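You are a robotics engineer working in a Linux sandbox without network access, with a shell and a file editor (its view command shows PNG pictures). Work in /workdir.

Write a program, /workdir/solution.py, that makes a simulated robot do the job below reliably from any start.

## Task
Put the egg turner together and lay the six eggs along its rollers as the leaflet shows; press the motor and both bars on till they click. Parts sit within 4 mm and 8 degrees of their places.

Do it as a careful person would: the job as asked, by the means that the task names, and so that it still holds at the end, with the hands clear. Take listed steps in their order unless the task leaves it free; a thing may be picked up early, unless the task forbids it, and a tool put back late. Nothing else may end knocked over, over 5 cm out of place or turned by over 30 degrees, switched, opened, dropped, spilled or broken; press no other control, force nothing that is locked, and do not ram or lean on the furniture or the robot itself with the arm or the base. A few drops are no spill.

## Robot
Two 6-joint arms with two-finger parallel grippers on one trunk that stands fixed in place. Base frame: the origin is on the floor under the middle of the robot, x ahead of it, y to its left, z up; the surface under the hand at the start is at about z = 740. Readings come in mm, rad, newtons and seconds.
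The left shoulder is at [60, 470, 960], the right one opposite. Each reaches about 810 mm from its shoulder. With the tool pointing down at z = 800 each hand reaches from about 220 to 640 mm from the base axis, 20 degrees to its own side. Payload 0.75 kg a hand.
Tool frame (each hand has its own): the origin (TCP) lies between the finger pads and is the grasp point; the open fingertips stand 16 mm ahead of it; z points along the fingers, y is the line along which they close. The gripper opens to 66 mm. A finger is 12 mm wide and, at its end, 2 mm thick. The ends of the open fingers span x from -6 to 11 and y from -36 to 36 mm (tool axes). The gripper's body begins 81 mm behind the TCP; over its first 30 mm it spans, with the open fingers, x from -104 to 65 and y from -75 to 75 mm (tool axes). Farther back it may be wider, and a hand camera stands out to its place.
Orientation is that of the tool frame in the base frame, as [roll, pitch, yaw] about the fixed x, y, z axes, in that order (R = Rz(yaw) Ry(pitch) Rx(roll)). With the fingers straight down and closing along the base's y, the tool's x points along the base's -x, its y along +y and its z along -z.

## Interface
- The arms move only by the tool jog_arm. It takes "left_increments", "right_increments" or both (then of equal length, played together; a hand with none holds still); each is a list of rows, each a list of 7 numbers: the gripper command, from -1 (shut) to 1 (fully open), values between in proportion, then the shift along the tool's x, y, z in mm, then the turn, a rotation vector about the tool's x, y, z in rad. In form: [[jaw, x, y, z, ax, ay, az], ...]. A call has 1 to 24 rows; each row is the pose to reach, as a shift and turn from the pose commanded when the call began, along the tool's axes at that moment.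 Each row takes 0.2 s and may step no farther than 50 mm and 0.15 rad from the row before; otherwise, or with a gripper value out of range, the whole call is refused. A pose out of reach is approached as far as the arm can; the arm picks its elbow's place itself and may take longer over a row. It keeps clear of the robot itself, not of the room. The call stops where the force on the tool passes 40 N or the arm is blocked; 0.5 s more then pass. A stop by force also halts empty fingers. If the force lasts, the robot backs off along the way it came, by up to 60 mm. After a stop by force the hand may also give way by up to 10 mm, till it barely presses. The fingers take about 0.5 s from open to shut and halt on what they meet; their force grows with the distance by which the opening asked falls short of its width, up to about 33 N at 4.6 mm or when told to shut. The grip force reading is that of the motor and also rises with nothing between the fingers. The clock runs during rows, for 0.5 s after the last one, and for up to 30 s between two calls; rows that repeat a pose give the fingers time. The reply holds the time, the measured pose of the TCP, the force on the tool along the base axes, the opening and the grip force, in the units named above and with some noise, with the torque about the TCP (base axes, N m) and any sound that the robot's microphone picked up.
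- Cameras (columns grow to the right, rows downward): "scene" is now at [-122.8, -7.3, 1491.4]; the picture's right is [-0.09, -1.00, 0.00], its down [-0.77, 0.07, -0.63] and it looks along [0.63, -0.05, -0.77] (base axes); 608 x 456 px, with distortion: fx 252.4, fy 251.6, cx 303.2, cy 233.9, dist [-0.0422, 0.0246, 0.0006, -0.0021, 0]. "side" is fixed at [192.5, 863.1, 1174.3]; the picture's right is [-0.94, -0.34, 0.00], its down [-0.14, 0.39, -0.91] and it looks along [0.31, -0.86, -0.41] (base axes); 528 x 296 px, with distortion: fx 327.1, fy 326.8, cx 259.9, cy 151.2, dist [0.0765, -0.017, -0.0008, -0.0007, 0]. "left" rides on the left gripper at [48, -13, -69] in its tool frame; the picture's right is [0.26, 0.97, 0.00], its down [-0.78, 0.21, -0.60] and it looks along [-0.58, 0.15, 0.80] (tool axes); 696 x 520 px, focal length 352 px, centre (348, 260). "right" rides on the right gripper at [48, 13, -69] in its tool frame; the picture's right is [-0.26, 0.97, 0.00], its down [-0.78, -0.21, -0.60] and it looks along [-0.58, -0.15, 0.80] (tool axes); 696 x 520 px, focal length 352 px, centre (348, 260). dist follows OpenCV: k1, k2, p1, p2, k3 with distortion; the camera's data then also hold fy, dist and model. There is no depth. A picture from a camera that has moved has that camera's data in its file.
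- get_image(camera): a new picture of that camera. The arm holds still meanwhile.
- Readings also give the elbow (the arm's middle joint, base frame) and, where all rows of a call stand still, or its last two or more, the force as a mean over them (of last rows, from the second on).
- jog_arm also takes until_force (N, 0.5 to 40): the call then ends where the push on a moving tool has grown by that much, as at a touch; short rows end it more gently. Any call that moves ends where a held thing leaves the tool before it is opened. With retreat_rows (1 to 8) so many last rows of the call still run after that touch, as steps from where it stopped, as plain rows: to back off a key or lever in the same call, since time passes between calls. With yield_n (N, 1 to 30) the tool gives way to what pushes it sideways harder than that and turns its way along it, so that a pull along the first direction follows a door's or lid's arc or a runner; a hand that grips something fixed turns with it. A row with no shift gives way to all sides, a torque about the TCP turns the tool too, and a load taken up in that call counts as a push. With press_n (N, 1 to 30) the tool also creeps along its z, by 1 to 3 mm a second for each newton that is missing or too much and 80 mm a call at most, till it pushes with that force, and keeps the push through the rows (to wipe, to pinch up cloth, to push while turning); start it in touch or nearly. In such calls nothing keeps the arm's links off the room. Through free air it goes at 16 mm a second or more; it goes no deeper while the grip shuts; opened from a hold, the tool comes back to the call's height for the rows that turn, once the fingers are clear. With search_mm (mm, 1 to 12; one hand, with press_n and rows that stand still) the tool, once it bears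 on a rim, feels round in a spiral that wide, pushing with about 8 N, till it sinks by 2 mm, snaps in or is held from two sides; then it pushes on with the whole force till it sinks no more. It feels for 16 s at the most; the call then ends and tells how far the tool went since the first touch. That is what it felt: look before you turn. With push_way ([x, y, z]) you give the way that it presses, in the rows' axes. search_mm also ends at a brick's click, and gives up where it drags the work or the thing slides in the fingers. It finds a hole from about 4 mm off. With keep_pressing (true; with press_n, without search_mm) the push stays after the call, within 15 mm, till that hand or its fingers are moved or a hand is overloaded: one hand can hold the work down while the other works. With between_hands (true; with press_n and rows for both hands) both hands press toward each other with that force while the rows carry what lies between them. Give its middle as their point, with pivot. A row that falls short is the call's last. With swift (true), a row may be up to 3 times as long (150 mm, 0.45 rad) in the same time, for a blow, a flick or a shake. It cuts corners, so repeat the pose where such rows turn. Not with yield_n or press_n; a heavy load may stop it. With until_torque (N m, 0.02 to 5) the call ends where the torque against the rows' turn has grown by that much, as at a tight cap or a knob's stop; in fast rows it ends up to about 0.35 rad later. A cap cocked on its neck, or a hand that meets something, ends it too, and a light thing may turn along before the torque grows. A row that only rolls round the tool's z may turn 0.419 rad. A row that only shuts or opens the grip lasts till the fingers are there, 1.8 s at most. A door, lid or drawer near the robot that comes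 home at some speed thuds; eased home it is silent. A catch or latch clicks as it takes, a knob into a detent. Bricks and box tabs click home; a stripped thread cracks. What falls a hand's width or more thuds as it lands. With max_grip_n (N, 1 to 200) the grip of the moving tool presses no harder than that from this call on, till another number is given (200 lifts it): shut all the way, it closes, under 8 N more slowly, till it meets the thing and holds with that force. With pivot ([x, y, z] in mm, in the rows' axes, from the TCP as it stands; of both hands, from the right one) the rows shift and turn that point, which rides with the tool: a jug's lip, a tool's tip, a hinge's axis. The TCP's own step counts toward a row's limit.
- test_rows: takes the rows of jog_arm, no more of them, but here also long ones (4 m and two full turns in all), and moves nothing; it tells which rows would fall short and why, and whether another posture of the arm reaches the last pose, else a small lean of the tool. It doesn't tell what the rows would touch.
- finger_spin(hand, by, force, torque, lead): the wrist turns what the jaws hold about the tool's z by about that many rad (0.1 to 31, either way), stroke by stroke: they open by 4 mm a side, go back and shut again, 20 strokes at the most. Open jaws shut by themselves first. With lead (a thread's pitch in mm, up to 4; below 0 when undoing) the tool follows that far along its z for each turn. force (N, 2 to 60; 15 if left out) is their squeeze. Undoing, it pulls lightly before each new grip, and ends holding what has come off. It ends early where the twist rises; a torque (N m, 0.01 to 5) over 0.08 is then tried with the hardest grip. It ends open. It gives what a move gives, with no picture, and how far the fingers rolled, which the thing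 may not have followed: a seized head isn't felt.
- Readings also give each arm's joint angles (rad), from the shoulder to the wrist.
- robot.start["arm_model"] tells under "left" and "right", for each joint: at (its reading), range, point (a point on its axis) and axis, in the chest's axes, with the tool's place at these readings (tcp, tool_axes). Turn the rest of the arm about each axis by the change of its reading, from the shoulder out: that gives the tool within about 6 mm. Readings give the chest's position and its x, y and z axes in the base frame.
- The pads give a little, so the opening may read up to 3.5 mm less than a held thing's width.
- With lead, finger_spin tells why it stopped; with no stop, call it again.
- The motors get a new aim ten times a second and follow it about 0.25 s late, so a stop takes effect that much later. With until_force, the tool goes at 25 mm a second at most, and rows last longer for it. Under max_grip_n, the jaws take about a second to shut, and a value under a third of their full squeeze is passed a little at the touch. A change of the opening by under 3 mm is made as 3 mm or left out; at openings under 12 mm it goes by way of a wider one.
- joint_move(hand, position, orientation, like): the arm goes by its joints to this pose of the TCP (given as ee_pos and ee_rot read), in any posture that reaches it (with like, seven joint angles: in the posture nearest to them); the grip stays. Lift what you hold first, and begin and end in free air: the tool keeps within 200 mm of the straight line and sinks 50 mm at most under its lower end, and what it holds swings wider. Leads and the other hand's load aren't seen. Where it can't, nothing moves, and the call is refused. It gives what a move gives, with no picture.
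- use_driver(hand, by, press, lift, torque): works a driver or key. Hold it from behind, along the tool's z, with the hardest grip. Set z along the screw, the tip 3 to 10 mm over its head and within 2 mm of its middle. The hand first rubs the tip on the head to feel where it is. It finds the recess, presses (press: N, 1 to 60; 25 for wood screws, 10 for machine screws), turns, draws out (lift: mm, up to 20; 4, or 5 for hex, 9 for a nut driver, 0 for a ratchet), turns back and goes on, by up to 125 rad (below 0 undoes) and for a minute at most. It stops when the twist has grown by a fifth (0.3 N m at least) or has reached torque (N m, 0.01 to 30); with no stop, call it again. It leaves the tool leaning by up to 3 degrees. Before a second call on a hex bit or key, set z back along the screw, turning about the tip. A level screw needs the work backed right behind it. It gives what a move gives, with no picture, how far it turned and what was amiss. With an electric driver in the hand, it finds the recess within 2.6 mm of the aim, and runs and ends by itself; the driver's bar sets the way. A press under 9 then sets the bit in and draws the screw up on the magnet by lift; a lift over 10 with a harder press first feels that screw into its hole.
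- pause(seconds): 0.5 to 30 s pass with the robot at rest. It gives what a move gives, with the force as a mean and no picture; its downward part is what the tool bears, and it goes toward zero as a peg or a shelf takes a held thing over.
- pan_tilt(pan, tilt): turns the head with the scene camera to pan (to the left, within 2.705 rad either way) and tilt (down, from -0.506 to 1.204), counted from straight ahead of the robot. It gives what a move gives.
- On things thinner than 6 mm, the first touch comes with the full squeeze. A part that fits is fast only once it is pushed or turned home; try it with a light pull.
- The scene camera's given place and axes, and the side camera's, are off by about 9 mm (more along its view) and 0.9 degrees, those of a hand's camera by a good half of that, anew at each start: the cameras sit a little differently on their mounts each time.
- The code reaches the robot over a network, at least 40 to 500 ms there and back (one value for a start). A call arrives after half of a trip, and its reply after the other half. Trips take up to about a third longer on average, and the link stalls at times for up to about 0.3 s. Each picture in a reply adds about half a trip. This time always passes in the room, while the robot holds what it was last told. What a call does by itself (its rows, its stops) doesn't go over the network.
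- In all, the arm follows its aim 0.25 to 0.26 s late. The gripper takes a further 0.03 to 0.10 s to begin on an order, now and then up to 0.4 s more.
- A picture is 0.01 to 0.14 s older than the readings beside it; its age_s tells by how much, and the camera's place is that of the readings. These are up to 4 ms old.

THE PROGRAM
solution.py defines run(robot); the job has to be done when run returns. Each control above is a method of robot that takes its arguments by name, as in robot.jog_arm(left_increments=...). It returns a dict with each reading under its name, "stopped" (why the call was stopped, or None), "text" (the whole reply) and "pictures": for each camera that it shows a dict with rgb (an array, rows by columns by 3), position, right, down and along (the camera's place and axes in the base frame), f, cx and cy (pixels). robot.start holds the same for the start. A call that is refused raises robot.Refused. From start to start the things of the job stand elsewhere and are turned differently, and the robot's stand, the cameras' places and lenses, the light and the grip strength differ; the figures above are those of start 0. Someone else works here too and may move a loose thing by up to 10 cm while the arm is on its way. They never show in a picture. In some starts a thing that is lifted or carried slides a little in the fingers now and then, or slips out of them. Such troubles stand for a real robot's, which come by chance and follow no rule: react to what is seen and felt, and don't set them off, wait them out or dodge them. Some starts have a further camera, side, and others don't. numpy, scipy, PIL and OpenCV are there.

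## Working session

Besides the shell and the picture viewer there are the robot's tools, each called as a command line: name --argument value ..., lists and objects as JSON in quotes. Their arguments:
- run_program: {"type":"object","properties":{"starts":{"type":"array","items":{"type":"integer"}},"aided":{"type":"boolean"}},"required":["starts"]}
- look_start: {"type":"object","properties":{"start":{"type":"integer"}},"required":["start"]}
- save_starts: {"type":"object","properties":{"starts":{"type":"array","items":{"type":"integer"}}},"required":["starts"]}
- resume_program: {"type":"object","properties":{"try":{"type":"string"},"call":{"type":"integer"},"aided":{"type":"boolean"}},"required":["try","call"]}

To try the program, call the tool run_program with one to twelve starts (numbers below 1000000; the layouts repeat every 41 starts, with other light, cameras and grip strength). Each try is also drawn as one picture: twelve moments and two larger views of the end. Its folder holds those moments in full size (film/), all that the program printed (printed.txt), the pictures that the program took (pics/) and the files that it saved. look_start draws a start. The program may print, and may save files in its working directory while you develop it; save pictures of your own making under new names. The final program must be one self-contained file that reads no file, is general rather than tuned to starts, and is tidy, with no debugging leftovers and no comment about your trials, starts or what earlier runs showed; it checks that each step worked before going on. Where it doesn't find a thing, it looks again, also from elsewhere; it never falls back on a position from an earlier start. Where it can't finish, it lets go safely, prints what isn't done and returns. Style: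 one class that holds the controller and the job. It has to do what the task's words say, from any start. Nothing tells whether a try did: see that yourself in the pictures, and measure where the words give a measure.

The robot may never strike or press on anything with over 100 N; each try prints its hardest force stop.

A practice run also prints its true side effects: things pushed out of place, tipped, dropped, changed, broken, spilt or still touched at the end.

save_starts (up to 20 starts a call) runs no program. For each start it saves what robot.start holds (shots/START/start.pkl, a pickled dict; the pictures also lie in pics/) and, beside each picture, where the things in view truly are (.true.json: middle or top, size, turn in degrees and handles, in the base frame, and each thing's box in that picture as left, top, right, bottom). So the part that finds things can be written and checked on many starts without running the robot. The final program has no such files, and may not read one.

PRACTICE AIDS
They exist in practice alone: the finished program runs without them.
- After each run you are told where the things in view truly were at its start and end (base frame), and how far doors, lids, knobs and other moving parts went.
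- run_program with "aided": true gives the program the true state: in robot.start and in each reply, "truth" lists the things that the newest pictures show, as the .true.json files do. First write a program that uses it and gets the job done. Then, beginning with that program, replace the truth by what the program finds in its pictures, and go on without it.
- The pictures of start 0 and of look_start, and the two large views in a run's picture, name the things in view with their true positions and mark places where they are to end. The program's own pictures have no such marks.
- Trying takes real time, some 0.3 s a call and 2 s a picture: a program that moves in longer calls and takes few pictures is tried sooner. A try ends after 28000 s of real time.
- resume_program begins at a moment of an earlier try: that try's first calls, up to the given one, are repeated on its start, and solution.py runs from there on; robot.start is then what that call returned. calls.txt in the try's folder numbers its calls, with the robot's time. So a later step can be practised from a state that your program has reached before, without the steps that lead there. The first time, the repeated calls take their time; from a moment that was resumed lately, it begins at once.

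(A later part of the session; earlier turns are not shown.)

```bash
cd /workdir && ls && wc -l src/*.py && df -h /workdir | tail -1
```

```text
__pycache__
ba1.py
ba3.pkl
build.py
cal1.pkl
cal1.py
cal2.py
cal3.py
ck.py
cs.py
devhook.py
devlib.py
dt.py
dv.py
ed.py
eg.py
exp1.py
exp2.py
fing0.py
fing1.pkl
fing1.py
fing2.pkl
fing2.py
fing3.pkl
fing3.py
fm.py
fr1.pkl
fr1.py
fr2.pkl
fr2.py
fr2b.pkl
fr3.py
fr4.pkl
fr4.py
gb.py
geo.py
js1.py
js2.py
js3.py
js4.py
js5.py
kin.py
ld.py
lf.py
lg.sh
lib.py
mont.py
ms.py
nb.py
old
or2.py
or3.py
ortho.py
ov.py
pics
plot.py
pm1.py
pm2.py
pm3.py
pr.py
pt.py
runs
rv.py
s1.pkl
s2.pkl
shots
show.py
sm.py
solution.py
src
st.py
start0
sv.py
sv2.py
t1.py
t2.py
t3.py
t4.py
t5.py
t6.py
t7.py
t8.py
t9.py
tf.py
tm.py
tp.py
truth.py
v
why.py
x_probe.py
x_short.py
   161 src/a_math.py
   122 src/b_shape.py
   137 src/c_vision.py
   140 src/d_models.py
    67 src/e_colour.py
   119 src/f_kinds.py
   253 src/g_ground.py
   166 src/h_plan.py
   344 src/m_arm.py
   445 src/n_job.py
     4 src/z_run.py
  1958 total
/dev/vda        252G  8.5G   73G  11% /
```

```bash
cd /workdir && cat src/n_job.py
```

```text
    # ------------------------------------------------------------ keeping track of things

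    def parts(self, own):
        return [thing for thing in self.things if thing.kind is own]

    def others(self, thing):
        return near([other for other in self.things if other is not thing], thing.kind, thing.at)

    def set_frame(self, at):
        """Move the frame, and all that is seated in it."""
        frame = self.things[0]
        at = pose((*at[:2, 3], TABLE), along(at[:3, 0] * [1, 1, 0]))
        change = at @ inverse(frame.at)
        for thing in self.things:
            if thing.seat is not None:
                thing.at = change @ thing.at
        frame.at = self.frame = at

    def see_frame(self, view, slack=6):
        """Check on the frame. Returns False only where enough of it should show and it is not there."""
        others = self.others(self.things[0])
        close = fit(FRAME, self.frame, [view], (0.5, 0.5, 0.4, 0.001, 0.001, 0.002), (5, 3, 3), others)
        if close.count > 100 and close.score < 0.85:
            moved = refit(FRAME_KIND, self.frame, [view], others, (slack, slack, 0.1), (0.001, 0.001, slack / 300))
            if moved.count > 100 and moved.score > max(close.score + 0.14, 0.75):
                self.set_frame(moved.at)
                return True
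        if close.score > 0.7:
            self.set_frame(nudged(self.frame, offset(self.frame, close.at) * close.count / (close.count + 400)))
        return close.score > 0.5 or close.count < 200

    def see_part(self, thing, views, slack):
        """Refit a part. Its depth and tilt in a picture are least certain, so prefer a pose in which it would rest."""
        own, before, others = thing.kind, thing.at, self.others(thing)
        free = refit_part(own, before, views, others, slack)
        seen = free.count >= 20 and (free.score > 0.6 or own is IDLER and fills(own, free.at, views[-1], ()))
        if seen:
            at = upturned(own, free.at)
            ray = views[-1].camera[:3, 3] - at[:3, 3]
            for rest in self.resting(thing, at):
                start = pose(at[:3, 3] + ray * (rest[2, 3] - at[2, 3]) / max(ray[2], 50), rest[:3, :3])
                result = fit(own.model, start, views, (3, 3, 0.1, 0.003, 0.003, 0.1), (5, 3, 3), others)
                if result.score > free.score - 0.07:
                    at = upturned(own, result.at)
                    break
            if own.long:
                lengthwise = free.at if shows_ends(own, at, views[-1]) else before
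                at = shifted(at, at[:3, 1] * (at[:3, 1] @ (lengthwise - at)[:3, 3]))
            thing.at, thing.seat = at, seat_of(own, at, self.frame)
        return self.see_idler_seat(thing, before, views[-1]) or seen if own is IDLER else seen

    def see_idler_seat(self, thing, near_to, view):
        """A gear's teeth give edges everywhere, so tell by its colour whether it lies in a seat."""
        alike = [other.at for other in self.parts(IDLER) if other is not thing]
        for k, seat in enumerate(IDLER.seats):
            if np.linalg.norm((self.frame @ seat - near_to)[:3, 3]) < 14 and fills(IDLER, self.frame @ seat, view, alike):
                thing.at, thing.seat = thing.at if thing.seat == k else self.frame @ seat, k
                return True
        thing.seat = None
        return False

    def resting(self, thing, at):
        """The poses near a given one in which a part would be borne by a seat, or by what is under it."""
        own, poses = thing.kind, []
        tilts = [at] if own is EGG else [settled(own, at), at]
        for seat in own.seats:
            if np.linalg.norm((self.frame @ seat - at)[:3, 3]) < 9:
                poses += [shifted(tilts[0], Z * (self.frame @ seat - at)[2, 3])]
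        ground = self.ground(thing)
        for tilt in tilts:
            shaken = np.array([shifted(tilt, (x, y, 0)) for x, y in product((-2, -1, 0, 1, 2), repeat=2)])
            rise = lift(ground, shaken, own.skin, 0).min()
            if abs(rise) < 7:
                poses.append(shifted(tilt, Z * rise))
        return poses

    def recognise(self, thing, view):
        """Make sure, from close by, which way round a part lies."""
        own, middle = thing.kind, apply(thing.at, thing.kind.middle)
        guesses = [thing.at, pose(middle) @ HALF_TURN @ pose(-middle) @ thing.at]
        if len(lying(own)) < 30:
            poses = np.array([shifted(at, middle * [1, 1, 0]) for at in lying(own)])
            rises = lift(self.ground(thing), poses, own.skin, 0)
            guesses += [shifted(at, Z * rise) for at, rise in zip(poses, rises) if rise < 15]
        others = self.others(thing)
        rival, known = identify(own, guesses, [view], others), refit_part(own, thing.at, [view], others, 6)
        if rival.score > max(merit(own, known) + 0.03, 0.6):
            thing.at = upturned(own, rival.at)
        return self.see_part(thing, [view], 6)

    def see_around(self, thing, view):
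        """Bring what lies round a part up to date."""
        def within(other, reach):
            points = apply(inverse(other.at) @ thing.at, thing.kind.skin[::9])
            return distance(other.kind.model.solids, points, reach).min() < reach

        if within(self.things[0], 50):
            self.see_frame(view)
        for other in self.things[2:]:
            if other is not thing and other.seat is None and within(other, 35):
                self.see_part(other, [view], 4)

    def see_held(self, arm, view):
        """Refit what a hand holds; it can slide between the pads and turn about their closing line."""
        held, tool = arm.held, self.tool(arm)
        own, before, pad = held.thing.kind, held.thing.at, pose(PAD - Z * 4)
        result = refit(own, before, [view], (), (3, 0.5, 2), (0.01, 0.01, 0.01), tool[:3, :3])
        slides = [(0, 0, 0)] if result.score > 0.8 else product((-6, 0, 6), (0, 6), (-0.3, -0.15, 0, 0.15, 0.3))
        for x, z, turn in slides:
            start = tool @ pad @ screw(np.array([x, 0, z, 0, turn, 0])) @ inverse(pad) @ held.at
            other = fit(own.model, start, [view], (4, 0.5, 4, 0.02, 0.1, 0.02), (16, 8, 4, 3), axes=tool[:3, :3])
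            if other.count >= 20 and other.score > result.score + (0.2 if own is EGG else 0.06):
                result = other
        if result.score > 0.55:
            at = result.at
            if own.long:  # a bar's end shows at too flat an angle for more than a comparison with the first look
                slid = at[:3, 1] @ (at - before)[:3, 3]
                held.bias = slid if held.bias is None else held.bias
                at = shifted(at, -at[:3, 1] * (held.bias if abs(slid - held.bias) > 2 else slid))
            held.thing.at, held.at = at, inverse(tool) @ at

    def see_egg(self, thing, views):
        """Tell from two pictures how an egg is pitched and which end is the pointed one."""
        others = self.others(thing)
        thing.at = pointed(true_axis(EGG, thing.at, views, others), views, others)
        thing.seat = seat_of(EGG, thing.at, self.frame)

    def look_across(self, arm, thing, view):
        """Take a second picture of a part, from the side of its length that tells the most."""
        across = np.arctan2(thing.at[1, 0], thing.at[0, 0]) + np.pi / 2
        tools = [self.vantage(arm, thing.at[:3, 3], 190, leaning(0.5, toward, toward + np.pi + aside))
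                 for toward in (across, across + np.pi) for aside in (-1.2, 0, 1.2)]

        def shown(tool):
            rays = [unit(thing.at[:3, 3] - camera[:3, 3]) for camera in (view.camera, tool @ arm.mount)]
            return abs(np.cross(*rays) @ thing.at[:3, 0]) - 0.1 * strain(arm, tool)

        self.go(arm, max(tools, key=shown))
        return self.look(arm)

    def inspect(self):
        """Look at the frame from both sides and check all that has been laid into it and is not yet held in."""
        closed = any(thing.seat is not None for thing in self.parts(GEAR_BAR))
        laid = [thing for thing in self.things if thing.seat is not None and not thing.pressed
                and not (closed and thing.kind in (IDLER, ROLLER))]
        views = []
        for arm in self.arms:
            self.set_jaws(arm, FULL_OPENING)
            self.go(arm, self.vantage(arm, apply(self.frame, Z * 30), 270, leaning(0.35, -arm.side * 1.5, arm.side * 1.6)))
            views.append(self.look(arm))
            if not self.see_frame(views[-1], 12):
                return False
        for thing in laid:
            before = thing.at, thing.seat
            for view in views:
                thing.at, thing.seat = before
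                if self.see_part(thing, [view], 3) and thing.seat is not None:
                    break
            else:
                thing.seat = None
            if thing.kind is EGG and thing.seat is not None:
                self.see_egg(thing, views)
        return True

    def overview(self, ahead=35, away=370):
        """Pictures that look down on the whole table, each time from other places."""
        aside, views = 40 * (self.overviews % 3), []
        self.overviews += 1
        spots = [self.frame[:3, 3] + [ahead, 120 * k - aside, 0] for k in range(-4, 6)]
        for arm in self.arms:
            self.set_jaws(arm, FULL_OPENING)
            for spot in sorted((spot for spot in spots if arm.side * spot[1] > -70), key=lambda spot: arm.side * spot[1]):
                self.go(arm, self.vantage(arm, spot, away, leaning(0.25, arm.side * np.pi / 2, arm.side * np.pi / 2)))
                views.append(self.look(arm))
                views[-1].table = table_colour(views[-1])
            arm.table = np.median([view.table for view in views if view.arm is arm], 0)
        return views

    def allowed(self):
        """The places on the table where a part may lie."""
        x, y = self.things[1].at[:2, 3]
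        return (self.tall == 0) & (CELLS[..., 0] > x + TABLE_EDGE - 12) & (np.abs(CELLS[..., 1] - y) < 680)

    def find_parts(self, views):
        """Find every part that is not yet seated, looking again from elsewhere for any that does not show."""
        self.things = self.things[:2] + [thing for thing in self.things[2:] if thing.seat is not None]
        for elsewhere, least in ((None, SURE), ((-50, 320), SURE), ((110, 320), LIKELY)):
            missing = [own for own in (GEAR_BAR, FRONT_BAR, ROLLER, EGG, IDLER, MOTOR, THERMOMETER)
                       if len(self.parts(own)) < len(own.seats)]
            views = views + self.overview(*elsewhere) if elsewhere and missing else views
            for own in missing:
                self.things += search(own, len(own.seats) - len(self.parts(own)), views, self.things, self.allowed(), least)

    def survey(self):
        """Find everything anew that may have moved."""
        if not self.inspect():
            for found in search(FRAME_KIND, 1, self.overview(), [], self.allowed(), LIKELY):
                self.set_frame(found.at)
            if not self.inspect():
                raise Lost("the frame is not to be seen")
        self.find_parts(self.overview())

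    # ------------------------------------------------------------ taking and setting down

    def draw_up(self, arm, by):
        now = self.tool(arm)
        self.glide(arm, self.above(arm, now, now[2, 3] + by), speed=8)

    def size_up(self, move):
        """Look at a part from above, and plan its move anew by what shows."""
        arm, thing, own, tool = move.arm, move.thing, move.thing.kind, move.pick.tool
        self.set_jaws(arm, FULL_OPENING)
        if own.long:
            heading = np.arctan2(tool[1, 0], tool[0, 0])
            hover = self.vantage(arm, thing.at[:3, 3] + 70 * unit(tool[:3, 0] * [1, 1, 0]), 290, leaning(0, 0, heading))
        else:
            hover = tool @ pose(Z * -55)
            hover = shifted(hover, Z * max(headroom(self.ground(), arm, hover[None], FULL_OPENING, 8, 8)[0] + 20, 0))
        self.go(arm, hover)
        view = self.look(arm)
        self.see_around(thing, view)
        if not self.recognise(thing, view):
            raise Lost(f"the {own.name} is not where it was")
        if own is EGG:
            self.see_egg(thing, [view, self.look_across(arm, thing, view)])
        ground = self.ground(thing)
        goal = move.goal if move.seat is None else self.frame @ own.seats[move.seat]
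        return view, best_move(thing, picks_of(own, thing.at, ground, [arm]), places_of(own, goal, ground, [arm]),
                               goal, move.seat)

    def pick(self, planned):
        """Take a part. Returns False where a close look shows that the move has to be planned anew."""
        arm, thing, own, seat = planned.arm, planned.thing, planned.thing.kind, planned.thing.seat
        first, move = self.size_up(planned)
        if move.cost > min(FEASIBLE, planned.cost + 2 * EASY) or thing.seat not in (None, seat):
            return False
        thing.tried[move.grasp] += 2
        grip, before = inverse(thing.at) @ move.pick.tool, thing.at
        clear, *gaps, wide = (headroom(self.ground(), arm, move.pick.tool[None], gap, 4, 4)[0] for gap in (0, 20, 40, FULL_OPENING))
        clear = max(gap for gap in (clear, *gaps) if gap < clear + 40)
        if wide > clear + 7:
            self.set_jaws(arm, move.pick.opening)
        self.swing(arm, shifted(move.pick.tool, Z * (clear + 9)), 0)
        same_way = np.linalg.norm(offset(planned.pick.tool, move.pick.tool)[3:]) < 0.5 and not own.long
        if not self.see_part(thing, [first] * bool(same_way) + [self.look(arm)], 2):
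            raise Lost(f"the {own.name} is not where it was")
        tool = nudged(before, misfit(own, before, thing.at)) @ grip
        self.set_jaws(arm, move.pick.opening)
        for _ in range(2):
            self.line_up(arm, shifted(tool, Z * clear), PAD[None], 1.0)
            if self.lower(arm, tool) < 3:
                break
        else:
            raise Trouble(f"the fingers met something beside the {own.name}")
        miss = offset(np.eye(4), inverse(tool) @ self.tool(arm)) * [1, 0, 1, 0, 1, 0]
        self.set_jaws(arm, 0, own.force)
        if not -4.5 < arm.opening - own.grasps[move.grasp].width < 2.5:
            self.set_jaws(arm, move.pick.opening)
            raise Trouble(f"the {own.name} is not in the fingers")
        arm.held = Record(thing=thing, at=inverse(grip @ screw(miss)), width=arm.opening, origin=thing.at, bias=None)
        thing.seat = None
        if own.long:
            self.see_held(arm, self.look(arm))
        self.draw_up(arm, own.engage + 15)
        return True

    def ways_down(self, arm, goal, ground):
        """How to have the tool so that what it holds is at a goal."""
        own, grasp = arm.held.thing.kind, Record(at=inverse(arm.held.at), width=arm.held.width)
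        return approaches(own, goal, arm, ground, [grasp], (own.least_drop, own.most_drop))[0]

    def way_down(self, arm, goal):
        way = self.ways_down(arm, goal, self.ground())
        if way.cost > FEASIBLE:
            raise Trouble(f"the {arm.held.thing.kind.name} cannot be set down as it is held")
        return way

    def take_aim(self, arm, at_frame):
        """Check on what a hand holds, and on the frame if that is where it goes."""
        self.check_grip(arm)
        view = self.look(arm)
        self.see_held(arm, view)
        if at_frame and not (self.see_frame(view) or self.see_frame(view, 15)):
            raise Lost("the frame is not where it was")

    def check_grip(self, arm):
        if arm.held and arm.opening < arm.held.width / 2:
            thing, arm.held = arm.held.thing, None
            self.things.remove(thing)
            raise Lost(f"the {thing.kind.name} slipped out of the fingers")

    def place(self, arm, goal, seat=None):
        """Set down what a hand holds. Where it lands on a rim, lift it, look, and try a little to the side."""
        thing, own, at_frame = arm.held.thing, arm.held.thing.kind, seat is not None
        spot = own.seats[seat] if at_frame else inverse(self.frame) @ goal
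        for attempt, aside in enumerate(own.asides):
            if attempt % 3 == 0:
                self.go(arm, shifted(self.way_down(arm, self.frame @ spot).tool, Z * (own.engage + (90 if attempt else 35))))
                self.take_aim(arm, at_frame)
            way = self.way_down(arm, self.frame @ spot)
            self.swing(arm, shifted(way.tool, Z * (own.engage + 9)), 0)
            self.take_aim(arm, at_frame)
            at = way.tool @ arm.held.at
            tool = nudged(at, misfit(own, at, self.frame @ shifted(spot, (*aside, 0)))) @ inverse(arm.held.at)
            self.line_up(arm, shifted(tool, Z * (own.engage + 1)), apply(arm.held.at, own.skin), 0.7)
            self.sounds = ""
            if self.lower(arm, shifted(tool, Z * way.lift)) < (own.leeway if at_frame else 8):
                break
            self.glide(arm, shifted(tool, Z * (own.engage + 9)), speed=8)
        else:
            raise Trouble(f"the {own.name} does not go into its place")
        self.check_grip(arm)
        self.set_jaws(arm, way.opening)
        arm.held, thing.at = None, upturned(own, self.frame @ spot)
        thing.pressed = own.clicks and at_frame and self.clicked()
        self.draw_up(arm, 60 - way.lift)
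        if headroom(self.ground(), arm, self.tool(arm)[None], FULL_OPENING, 4, 4)[0] < 0:
            self.set_jaws(arm, FULL_OPENING)
        view = self.look(arm)
        if at_frame:
            self.see_frame(view)
        if not (self.see_part(thing, [view], 4) and (thing.seat is not None) == at_frame or self.recognise(thing, view)):
            raise Lost(f"the {own.name} did not stay where it was put")

    def put_aside(self, arm):
        """Set down what a hand holds on a free spot, or else where it came from."""
        ground = self.ground()
        spots = [*free_spots(arm.held.thing, ground, self.things[1].at, [{arm: 0}]), Record(at=arm.held.origin, cost=4)]
        self.place(arm, min(spots, key=lambda spot: spot.cost + self.ways_down(arm, spot.at, ground).cost).at)

    def clicked(self):
        return "snap" in self.sounds or "click" in self.sounds

    def push_down(self, thing, point):
        """Push on a point of a part with the shut fingertips, harder and harder. Returns whether it clicked."""
        spot = apply(thing.at, point)
        tools = ATTITUDES.copy()
        tools[:, :3, 3] = spot - tools[:, :3, :3] @ PAD
        costs = [wobble(arm, tools) + (np.arccos(-tools[:, 2, 2]) / 0.4) ** 2
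                 + 10 * np.maximum(headroom(self.ground(), arm, tools, 0, 2, 8) - 4, 0) for arm in self.arms]
        side, k = np.unravel_index(np.argmin(costs), np.shape(costs))
        arm = self.arms[side]
        self.set_jaws(arm, FULL_OPENING)
        self.go(arm, shifted(tools[k], Z * 35))
        if not self.see_frame(self.look(arm)):
            raise Lost("the frame is not where it was")
        tool = shifted(tools[k], apply(thing.at, point) - spot)
        self.set_jaws(arm, 0)
        self.line_up(arm, shifted(tool, Z * 4), PAD[None], 1.5)
        self.sounds = ""
        self.lower(arm, tool)
        start, rates = arm.command, jacobian(arm.hand, arm.read + arm.zero)[2]
        for force in range(4, 45, 4):
            if self.clicked() or not self.play(arm, [start - rates * force / STIFFNESS] * 2):
                break
        if not arm.astray:
            self.play(arm, [start])
        self.draw_up(arm, 50)
        return self.clicked()

    def press(self, thing):
        """Press a part home: in its middle, and if it does not click there, toward its ends too."""
        half, top = thing.kind.model.corners[:, 1:].max(0)
        if not any(self.push_down(thing, np.array([0, share * half, top])) for share in (0, 0.6, -0.6)):
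            if not self.inspect() or thing.seat is None:
                raise Lost(f"the {thing.kind.name} has left its place")
            self.doubts.append(f"the {thing.kind.name} is in its place and was pressed hard, but no click was heard")
        thing.pressed = True

    # ------------------------------------------------------------ the job

    def filled(self, own):
        return {thing.seat for thing in self.parts(own) if thing.seat is not None and (thing.pressed or not own.clicks)}

    def undone(self):
        """The kinds of part that are not all in place, in the leaflet's order."""
        return [own for own in KINDS if len(self.filled(own)) < len(own.seats)]

    def advance(self, own):
        """Do the next thing for a kind of part, and check the frame once the kind is complete."""
        proud = [thing for thing in self.parts(own) if own.clicks and thing.seat is not None]
        if proud:
            self.press(proud[0])
        else:
            move = plan(own, self.things, self.tall, self.arms)
            if move is None:
                raise Lost(f"no {own.name} is seen that can be reached")
            if self.pick(move):
                self.place(move.arm, move.goal, move.seat)
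        if own not in self.undone() and not self.inspect():
            raise Lost("the frame is not where it was")

    def free_hands(self):
        """Get both hands clear of the work and empty."""
        for arm in self.arms:
            if arm.astray or arm.held:
                self.rise(arm, CLEAR_HEIGHT)
            self.check_grip(arm)
            if arm.held:
                self.put_aside(arm)

    def let_go(self, arm):
        """Lower whatever a hand still holds onto what is under it, and take the hand away."""
        if arm.held:
            now = self.tool(arm)
            self.lower(arm, shifted(now, Z * lift(self.ground(), now[None], self.bulk(arm), 2, 1, arm.deck)[0]))
            self.set_jaws(arm, arm.held.width + 12)
            arm.held = None
        self.park(arm)

    def attempt(self, step, *arguments):
        """Carry out a step. Returns what went wrong, if anything did."""
        try:
            step(*arguments)
        except (Trouble, self.robot.Refused, ValueError) as trouble:
            print(f"Trouble: {trouble}")
            return trouble
        return None

    def next_step(self):
        if not self.things:
            self.set_up()
        self.free_hands()
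        if self.lost:
            self.survey()
            self.lost = False
        if self.undone():
            self.advance(self.undone()[0])

    def work(self):
        troubles, best = 0, 0
        for _ in range(MOST_STEPS):
            trouble = self.attempt(self.next_step)
            self.lost = self.lost or isinstance(trouble, (Lost, ValueError))
            done = sum(len(self.filled(own)) for own in KINDS)
            troubles, best = (troubles if done <= best else 0) + (trouble is not None), max(best, done)
            if troubles > MOST_TROUBLES or not (self.undone() or self.lost):
                break
        self.attempt(self.free_hands)
        for arm in self.arms:
            self.attempt(self.let_go, arm)
        for doubt in self.doubts:
            print(f"Not sure: {doubt}")
        print("Not done: " + ", ".join(own.name for own in self.undone()) if self.undone() else "Done.")
```

```bash
cd /workdir && cat src/m_arm.py
```

```text
# ---------------------------------------------------------------- controller and job

def leaning(tilt, toward, heading):
    """Tool axes: fingers down with the camera's side toward heading, then tilted toward an azimuth."""
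    return spin(np.array([np.sin(toward), -np.cos(toward), 0]) * tilt) @ spin(Z * heading) @ np.diag([1.0, -1, -1])


ATTITUDES = np.array([pose(axes=leaning(*np.radians(angles))) for angles in product(
    range(0, 46, 9), range(0, 360, 30), range(0, 360, 15)) if angles[0] or not angles[1]])
CLEAR_HEIGHT = TABLE + 125
MOST_STEPS, MOST_TROUBLES = 150, 6
STIFFNESS = np.array([300e3, 250e3, 250e3, 80e3, 80e3, 80e3])  # N mm a rad


def blind_spots(mount, opening):
    return rimmed(silhouette(fingers(round(opening)), inverse(mount), grow=4))


def sighting(view, target, found):
    """Where a camera saw the frame (target 0) or the racks (1), and how much that tells."""
    spread = np.linalg.inv(found.information) + np.diag([0.35] * 3 + [0.0015] * 3) ** 2
    return Record(arm=view.arm, read=view.read, target=target, at=inverse(view.camera) @ found.at,
                  weight=np.linalg.cholesky(np.linalg.inv(spread)).T)


class EggTurner:
    def __init__(self, robot):
        self.robot = robot
        self.arms = [Record(hand=hand, side=np.sign(SHOULDER[hand][1]), zero=np.zeros(6), base=np.zeros(3), mount=MOUNT[hand],
                            deck=DECK, table=BROWN, sense=np.zeros(6), learned=np.zeros((2, 6)), jaw=1.0, held=None,
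                            command=None, astray=True) for hand in SHOULDER]
        self.frame, self.things, self.tall = None, [], np.zeros(CELLS.shape[:2], np.float32)
        self.sounds, self.doubts, self.overviews, self.lost = "", [], 0, False
        self.take_readings(robot.start)

    # ------------------------------------------------------------ moving

    def take_readings(self, reply):
        for arm in self.arms:
            axes = Rotation.from_euler("xyz", reply[f"{arm.hand}_ee_rot"]).as_matrix()
            arm.read = backward(arm.hand, pose(reply[f"{arm.hand}_ee_pos"], axes))
            arm.opening = reply[f"{arm.hand}_grip_width"]
            arm.force = np.array(reply.get(f"{arm.hand}_mean force", reply[f"{arm.hand}_ft_force"]))

    @staticmethod
    def tool(arm):
        return pose_for(arm, arm.read)

    def take_command(self, arm):
        """Make the commanded pose a known one by a short joint move in free air."""
        joints = arm.read - np.eye(6)[1] * 0.04
        at = forward(arm.hand, joints)
        self.take_readings(self.robot.joint_move(
            hand=arm.hand, position=at[:3, 3].tolist(), orientation=Rotation.from_matrix(at[:3, :3]).as_euler("xyz").tolist(),
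            like=np.insert(joints, 2, 0).tolist()))
        arm.command, arm.astray, arm.learned = joints, False, np.zeros((2, 6))

    def play(self, arm, commands, **options):
        """Send joint commands as rows of tool poses. Returns whether they all ran."""
        rows = []
        for start, end in zip([arm.command, *commands], commands):
            end = np.clip(end, LOWEST, HIGHEST)
            start = rows[-1] if rows else start
            step = jacobian(arm.hand, (start + end) / 2) @ (end - start)
            count = int(max(np.linalg.norm(step[:3]) / 44, np.linalg.norm(step[3:]) / 0.135, np.abs(end - start).max() / 0.2))
            rows += list(np.linspace(start, end, count + 2)[1:])
        for batch in np.array_split(rows, (len(rows) + 23) // 24):
            back = inverse(forward(arm.hand, arm.command))
            steps = [back @ forward(arm.hand, joints) for joints in batch]
            increments = [[arm.jaw, *step[:3, 3].tolist(), *turn_of(step).tolist()] for step in steps]
            reply = self.robot.jog_arm(**{f"{arm.hand}_increments": increments}, **options)
            self.take_readings(reply)
            self.sounds += reply["text"].lower()
            arm.command = batch[-1]
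            if reply["stopped"] or "robot's body" in reply["text"]:
                arm.command, arm.astray = arm.read - lag(arm.hand, arm.read, np.ones(6)), True
                return False
        return True

    def follow(self, arm, path, touch=False):
        """Follow joint angles, allowing for sag and friction, and learn from where the arm comes to rest."""
        last, commands = arm.read, []

        def command_for(joints):
            share = (arm.sense + 1) / 2
            return joints - lag(arm.hand, joints, arm.sense) - share * arm.learned[1] - (1 - share) * arm.learned[0]

        arm.sense = arm.sense * [0, 1, 0, 0, 0, 0]
        sense = np.clip(arm.sense + (path[min(2, len(path) - 1)] - last) / SOFTNESS, -1, 1)
        if abs(sense[1] - arm.sense[1]) > 1:
            arm.sense = sense * [0, 1, 0, 0, 0, 0]
            commands.append(command_for(last))
        for joints in path:
            arm.sense = np.clip(arm.sense + (joints - last) / SOFTNESS, -1, 1)
            commands.append(command_for(joints))
            last = joints
        if not self.play(arm, commands + commands[-1:]):
            self.check_grip(arm)
            raise Trouble(f"the {arm.hand} arm was stopped")
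        if not touch:
            if np.linalg.norm((self.tool(arm) - pose_for(arm, last))[:3, 3]) > 13:
                arm.astray = True
                raise Trouble(f"the {arm.hand} hand met something on its way")
            miss = np.clip(arm.read - last, -0.012, 0.012) * 0.35
            miss[1] *= abs(arm.sense[1]) > 0.9
            arm.learned = np.clip(arm.learned + miss * np.array([1 - arm.sense, 1 + arm.sense]) / 2, -0.02, 0.02)

    def glide(self, arm, target, speed=12.0, touch=False):
        """Move in a straight line, by at most speed mm a row, and slow down at the end."""
        start = self.tool(arm)
        step = offset(start, target)
        length = max(np.linalg.norm(step[:3]), 150 * np.linalg.norm(step[3:]), 0.01)
        left = [0.0]
        while left[-1] + min(speed, 1.2 + 0.5 * left[-1]) < length:
            left.append(left[-1] + min(speed, 1.2 + 0.5 * left[-1]))
        path = joints_for(arm, np.array([nudged(start, step * (1 - rest / length)) for rest in left[::-1]]))
        if np.isnan(path).any():
            raise Trouble(f"the {arm.hand} arm cannot reach that far")
        self.follow(arm, path, touch)

    def travel(self, arm, target):
        """Swing through free air to a pose, never sinking below the straight line."""
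        start, end = arm.read, joints_for(arm, target)
        count = int(np.abs(end - start) @ [14, 10, 8, 5, 5, 6]) + 3
        shares = np.linspace(0, 1, count + 1)[1:]
        shares = 0.4 * shares + 0.6 * (1 - np.cos(np.pi * shares)) / 2
        path = []
        for share, height in zip(shares, np.interp(shares, (0, 1), (self.tool(arm)[2, 3], target[2, 3]))):
            joints = start + (end - start) * share
            at = pose_for(arm, joints)
            raised = joints_for(arm, shifted(at, Z * max(height - at[2, 3], 0)))
            path.append(joints if np.isnan(raised).any() else raised)
        arm.learned *= 0.8
        self.follow(arm, path)

    def rise(self, arm, height):
        """Lift straight up, drawing in toward the shoulder where the arm is too short for that."""
        now = self.tool(arm)
        if now[2, 3] < height - 5:
            self.glide(arm, self.above(arm, now, height), speed=20)

    def above(self, arm, at, height):
        at = shifted(at, Z * max(height - at[2, 3], 0))
        inward = unit((SHOULDER[arm.hand] - at[:3, 3]) * [1, 1, 0])
        for _ in range(60):
            if joints_for(arm, at)[2] > 0.4:
                break
            at = shifted(at, inward * 3)
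        return at

    def ground(self, *without):
        return ground_of(self.tall, self.things, *without, *(arm.held.thing for arm in self.arms if arm.held))

    def bulk(self, arm):
        """Points on the gripper and on what it holds, in the tool's axes."""
        finger = np.r_[FINGER_END[::3], FINGER_REST] + Y * arm.opening / 2
        load = [apply(arm.held.at, arm.held.thing.kind.skin)] if arm.held else []
        return np.concatenate([BODY, finger, finger * [1, -1, 1], *load])

    def swing(self, arm, target, height):
        """Go to a pose at no less than a height on the way, and over the top of all that is known."""
        target = self.above(arm, target, 0)
        poses = np.array([pose_for(arm, joints) for joints in np.linspace(arm.read, joints_for(arm, target), 50)])
        height = max(height, (poses[:, 2, 3] + lift(self.ground(), poses, self.bulk(arm), 8, 8, arm.deck + 8)).max())
        self.rise(arm, max(height, CLEAR_HEIGHT * arm.astray))
        if arm.astray:
            self.take_command(arm)
        self.travel(arm, self.above(arm, target, height))
        if target[2, 3] < height - 1:
            self.glide(arm, target, speed=20)

    def go(self, arm, target):
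        self.park(self.arms[arm is self.arms[0]])
        self.swing(arm, target, CLEAR_HEIGHT * (np.linalg.norm((target - self.tool(arm))[:2, 3]) > 70))

    def park(self, arm):
        rest = pose((300, arm.side * 500, TABLE + 250), leaning(0, 0, np.pi))
        if np.linalg.norm(self.tool(arm)[:3, 3] - rest[:3, 3]) > 60:
            self.swing(arm, rest, CLEAR_HEIGHT)

    def line_up(self, arm, target, points, tolerance):
        """Come down toward a pose in short stages, till points on the tool rest close enough to their plumb lines."""
        for attempt in range(10):
            height = (4.5, 3, 1.5, 0)[attempt % 4]
            if attempt and height == 4.5:
                self.glide(arm, shifted(target, Z * 10))
            self.glide(arm, shifted(target, Z * height))
            misses = (apply(self.tool(arm), points) - apply(target, points))[:, :2]
            if np.linalg.norm(misses, axis=1).max() < tolerance * (1 + attempt / 8):
                break

    def lower(self, arm, target):
        """Go straight down to a pose. Returns how far the tool stays above it."""
        self.glide(arm, target, speed=5, touch=True)
        if 0.7 < self.tool(arm)[2, 3] - target[2, 3] < 5:
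            self.glide(arm, shifted(target, Z * (target[2, 3] - self.tool(arm)[2, 3])), touch=True)
        return self.tool(arm)[2, 3] - target[2, 3]

    def set_jaws(self, arm, opening, force=200):
        arm.jaw = float(2 * min(opening, FULL_OPENING) / FULL_OPENING - 1)
        if not (self.play(arm, [arm.command], max_grip_n=force) or opening and self.play(arm, [arm.command] * 4)):
            raise Trouble(f"the {arm.hand} fingers were stopped")

    # ------------------------------------------------------------ looking

    def look(self, arm):
        picture = self.robot.get_image(camera=arm.hand)["pictures"][arm.hand]
        axes = Rotation.from_matrix(np.c_[picture["right"], picture["down"], picture["along"]]).as_matrix()
        arm.read = backward(arm.hand, pose(picture["position"], axes) @ inverse(MOUNT[arm.hand]))
        if arm.held:
            arm.held.thing.at = self.tool(arm) @ arm.held.at
        return Record(rgb=picture["rgb"], camera=self.tool(arm) @ arm.mount, blocked=blind_spots(arm.mount, arm.opening),
                      arm=arm, read=arm.read, table=arm.table)

    def vantage(self, arm, target, away, wish):
        """A tool pose near the wished attitude from which the target shows above the fingers."""
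        spot = apply(arm.mount, unit(np.array([0, -0.42, 1])) * away)
        tools = ATTITUDES.copy()
        tools[:, :3, 3] = target - ATTITUDES[:, :3, :3] @ spot
        tools[:, 2, 3] = np.maximum(tools[:, 2, 3], CLEAR_HEIGHT)
        cost = strain(arm, tools) + 3 * (3 - np.einsum("nij,ij->n", tools[:, :3, :3], wish))
        if not np.isfinite(cost.min()):
            nearer = target + 20 * unit((SHOULDER[arm.hand] - target) * [1, 1, 0])
            return self.vantage(arm, nearer, away, wish)
        return tools[cost.argmin()]

    # ------------------------------------------------------------ calibration

    def calibrate_mount(self, arm, views):
        """Find how the camera sits on the gripper from where it sees the open fingers."""
        model, found = fingers(round(arm.opening)), []
        loose = (5, 5, 6, 0.006, 0.006, 0.006)
        for view in views:
            bare = Record(rgb=view.rgb, camera=MOUNT[arm.hand], blocked=rimmed(np.zeros_like(view.blocked)))
            starts = [np.eye(4), *(pose(way * 7) for way in (X, -X, Z, -Z))] if not found else [found[-1].at]
            tries = [fit(model, start, [bare], loose, (40, 20, 10), colour="finger", prior=np.eye(4)).at
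                     for start in starts] + starts
            best = max((fit(model, at, [bare], loose, (10, 5, 3), prior=np.eye(4)) for at in tries), key=lambda r: r.score)
            if best.score > 0.8:
                found.append(best)
        if found:
            arm.mount = inverse(screw(np.median([offset(np.eye(4), r.at) for r in found], 0))) @ MOUNT[arm.hand]
        return bool(found)

    @staticmethod
    def find_frame(view, near=None):
        """Fit the frame to a picture from afar, starting at its yellow patch and at an earlier guess."""
        starts = [] if near is None else [near]
        for patch in blobs(view, "yellow", 6000)[:1]:
            corners = on_plane(view, cv2.convexHull(patch.astype(np.float32))[:, 0], TABLE + 15)
            starts.append(pose([*(corners.min(0) + corners.max(0))[:2] / 2, TABLE]))
        results = [Record(score=0, at=near)]
        for start in starts:
            rough = fit(FRAME, start, [view], (25, 25, 15, 0.1, 0.1, 0.1), (80, 60, 40, 20, 10), colour="yellow")
            results.append(fit(FRAME, rough.at, [view], (10, 10, 10, 0.05, 0.05, 0.05), (8, 4, 3)))
        return max(results, key=lambda r: r.score)

    def solve_arms(self, sightings):
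        """Find the joints' zero errors, the arms' own places and those of frame and racks from all sightings of these."""
        def adopt(values):
            for arm, own in zip(self.arms, values[:18].reshape(2, 9)):
                arm.zero, arm.base = own[:6], own[6:]
            return [pose((x, y, TABLE), spin(Z * yaw)) for x, y, yaw in values[18:].reshape(2, 3)]

        def misses(values):
            targets, out = adopt(values), [(values - start) / doubt]
            for seen in sightings:
                camera = pose_for(seen.arm, seen.read) @ seen.arm.mount
                out.append(seen.weight @ offset(targets[seen.target], camera @ seen.at))
            return np.concatenate(out)

        start = np.r_[np.zeros(18), np.tile([*self.frame[:2, 3], 0], 2)]
        doubt = np.r_[np.tile([0.05] * 6 + [6, 3, 2.5], 2), np.tile([200, 200, 0.03], 2)]
        guess = np.r_[np.ravel([(*arm.zero, *arm.base) for arm in self.arms]), start[18:]]
        return adopt(least_squares(misses, guess, loss="soft_l1", x_scale="jac").x)

    def calibrate(self):
        """Let each hand look at the frame from several sides, and correct its readings by what it sees."""
        sightings, views = [], []
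        for arm in self.arms:
            self.take_command(arm)
        for arm in self.arms[::-1]:
            side, first, known = arm.side, len(views), len(sightings)
            for shift in (0, 150, -150):
                self.go(arm, self.vantage(arm, np.array([470, side * 40 + shift, TABLE]), 340, leaning(0, 0, side * 1.9)))
                views.append(self.look(arm))
                if self.calibrate_mount(arm, views[first:]):
                    self.correct(views[-1:])
                found = self.find_frame(views[-1], self.frame)
                if found.at is not None:
                    self.frame = self.frame if sightings else pose((*found.at[:2, 3], TABLE))
                    break
            else:
                raise Trouble("the frame is not to be seen")
            stations = ((330, 0, 0, 110), (300, 20, -60, 180), (230, 20, 0, 45), (200, 25, -100, 120),
                        (210, 0, 0, 200), (190, 30, -20, 150), (280, 10, 0, 70), (260, 10, -60, 150))
            for away, tilt, toward, heading in stations:
                wish = leaning(*np.radians([tilt, side * toward, side * heading]))
                self.go(arm, self.vantage(arm, self.frame[:3, 3] + Y * side * (330 - away) / 3, away, wish))
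                views.append(self.look(arm))
                found = self.find_frame(views[-1], self.frame)
                if found.score > 0.68:
                    sightings.append(sighting(views[-1], 0, found))
                    self.frame = self.solve_arms(sightings)[0]
                if len(sightings) == known + 5:
                    break
            if len(sightings) < known + 3 or not self.calibrate_mount(arm, views[first:]):
                raise Trouble(f"the {arm.hand} camera could not be calibrated")
            self.frame = self.solve_arms(sightings)[0]
        return views

    @staticmethod
    def correct(views):
        """Give earlier pictures the camera's place as it is now known."""
        for view in views:
            view.camera = pose_for(view.arm, view.read) @ view.arm.mount
            view.blocked = blind_spots(view.arm.mount, FULL_OPENING)

    def set_up(self):
        """Calibrate on the frame and then on the racks too, which lie to both sides, and map what stands on the table."""
        close, wide = self.calibrate(), self.overview()
        frame = thing_of(FRAME_KIND, self.frame)
        holders = search(HOLDERS_KIND, 1, wide, [frame], np.ones(CELLS.shape[:2], bool), LIKELY)
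        if not holders:
            raise Trouble("the racks are not to be seen")
        fixtures = [frame, *holders]
        for reaches in ((12, 6, 3, 3), (5, 3, 3)):
            self.correct(close + wide)
            sightings = []
            for view, (target, thing) in product(close + wide, enumerate(fixtures)):
                found = fit(thing.kind.model, thing.at, [view], (8, 8, 8, 0.02, 0.02, 0.02), reaches)
                found = fit(thing.kind.model, found.at, [view], (30, 30, 30, 0.1, 0.1, 0.1), (3, 3))
                if found.score > 0.68 and found.count > 200:
                    sightings.append(sighting(view, target, found))
            frame.at, holders[0].at = self.solve_arms(sightings)
        self.correct(wide)
        for arm in self.arms:
            before_deck = pose((230, self.frame[1, 3] + 150 * arm.side, TABLE + 25), leaning(0, 0, arm.side * np.pi / 2))
            off = offset(forward(arm.hand, joints_for(arm, before_deck)), before_deck)
            arm.deck = DECK + np.maximum(off[[0, 2]], -4) + [3, 1]
        self.frame, self.things, self.tall = frame.at, fixtures, tall_things(wide, frame.at[0, 3] + 170)
        self.find_parts(wide)
```

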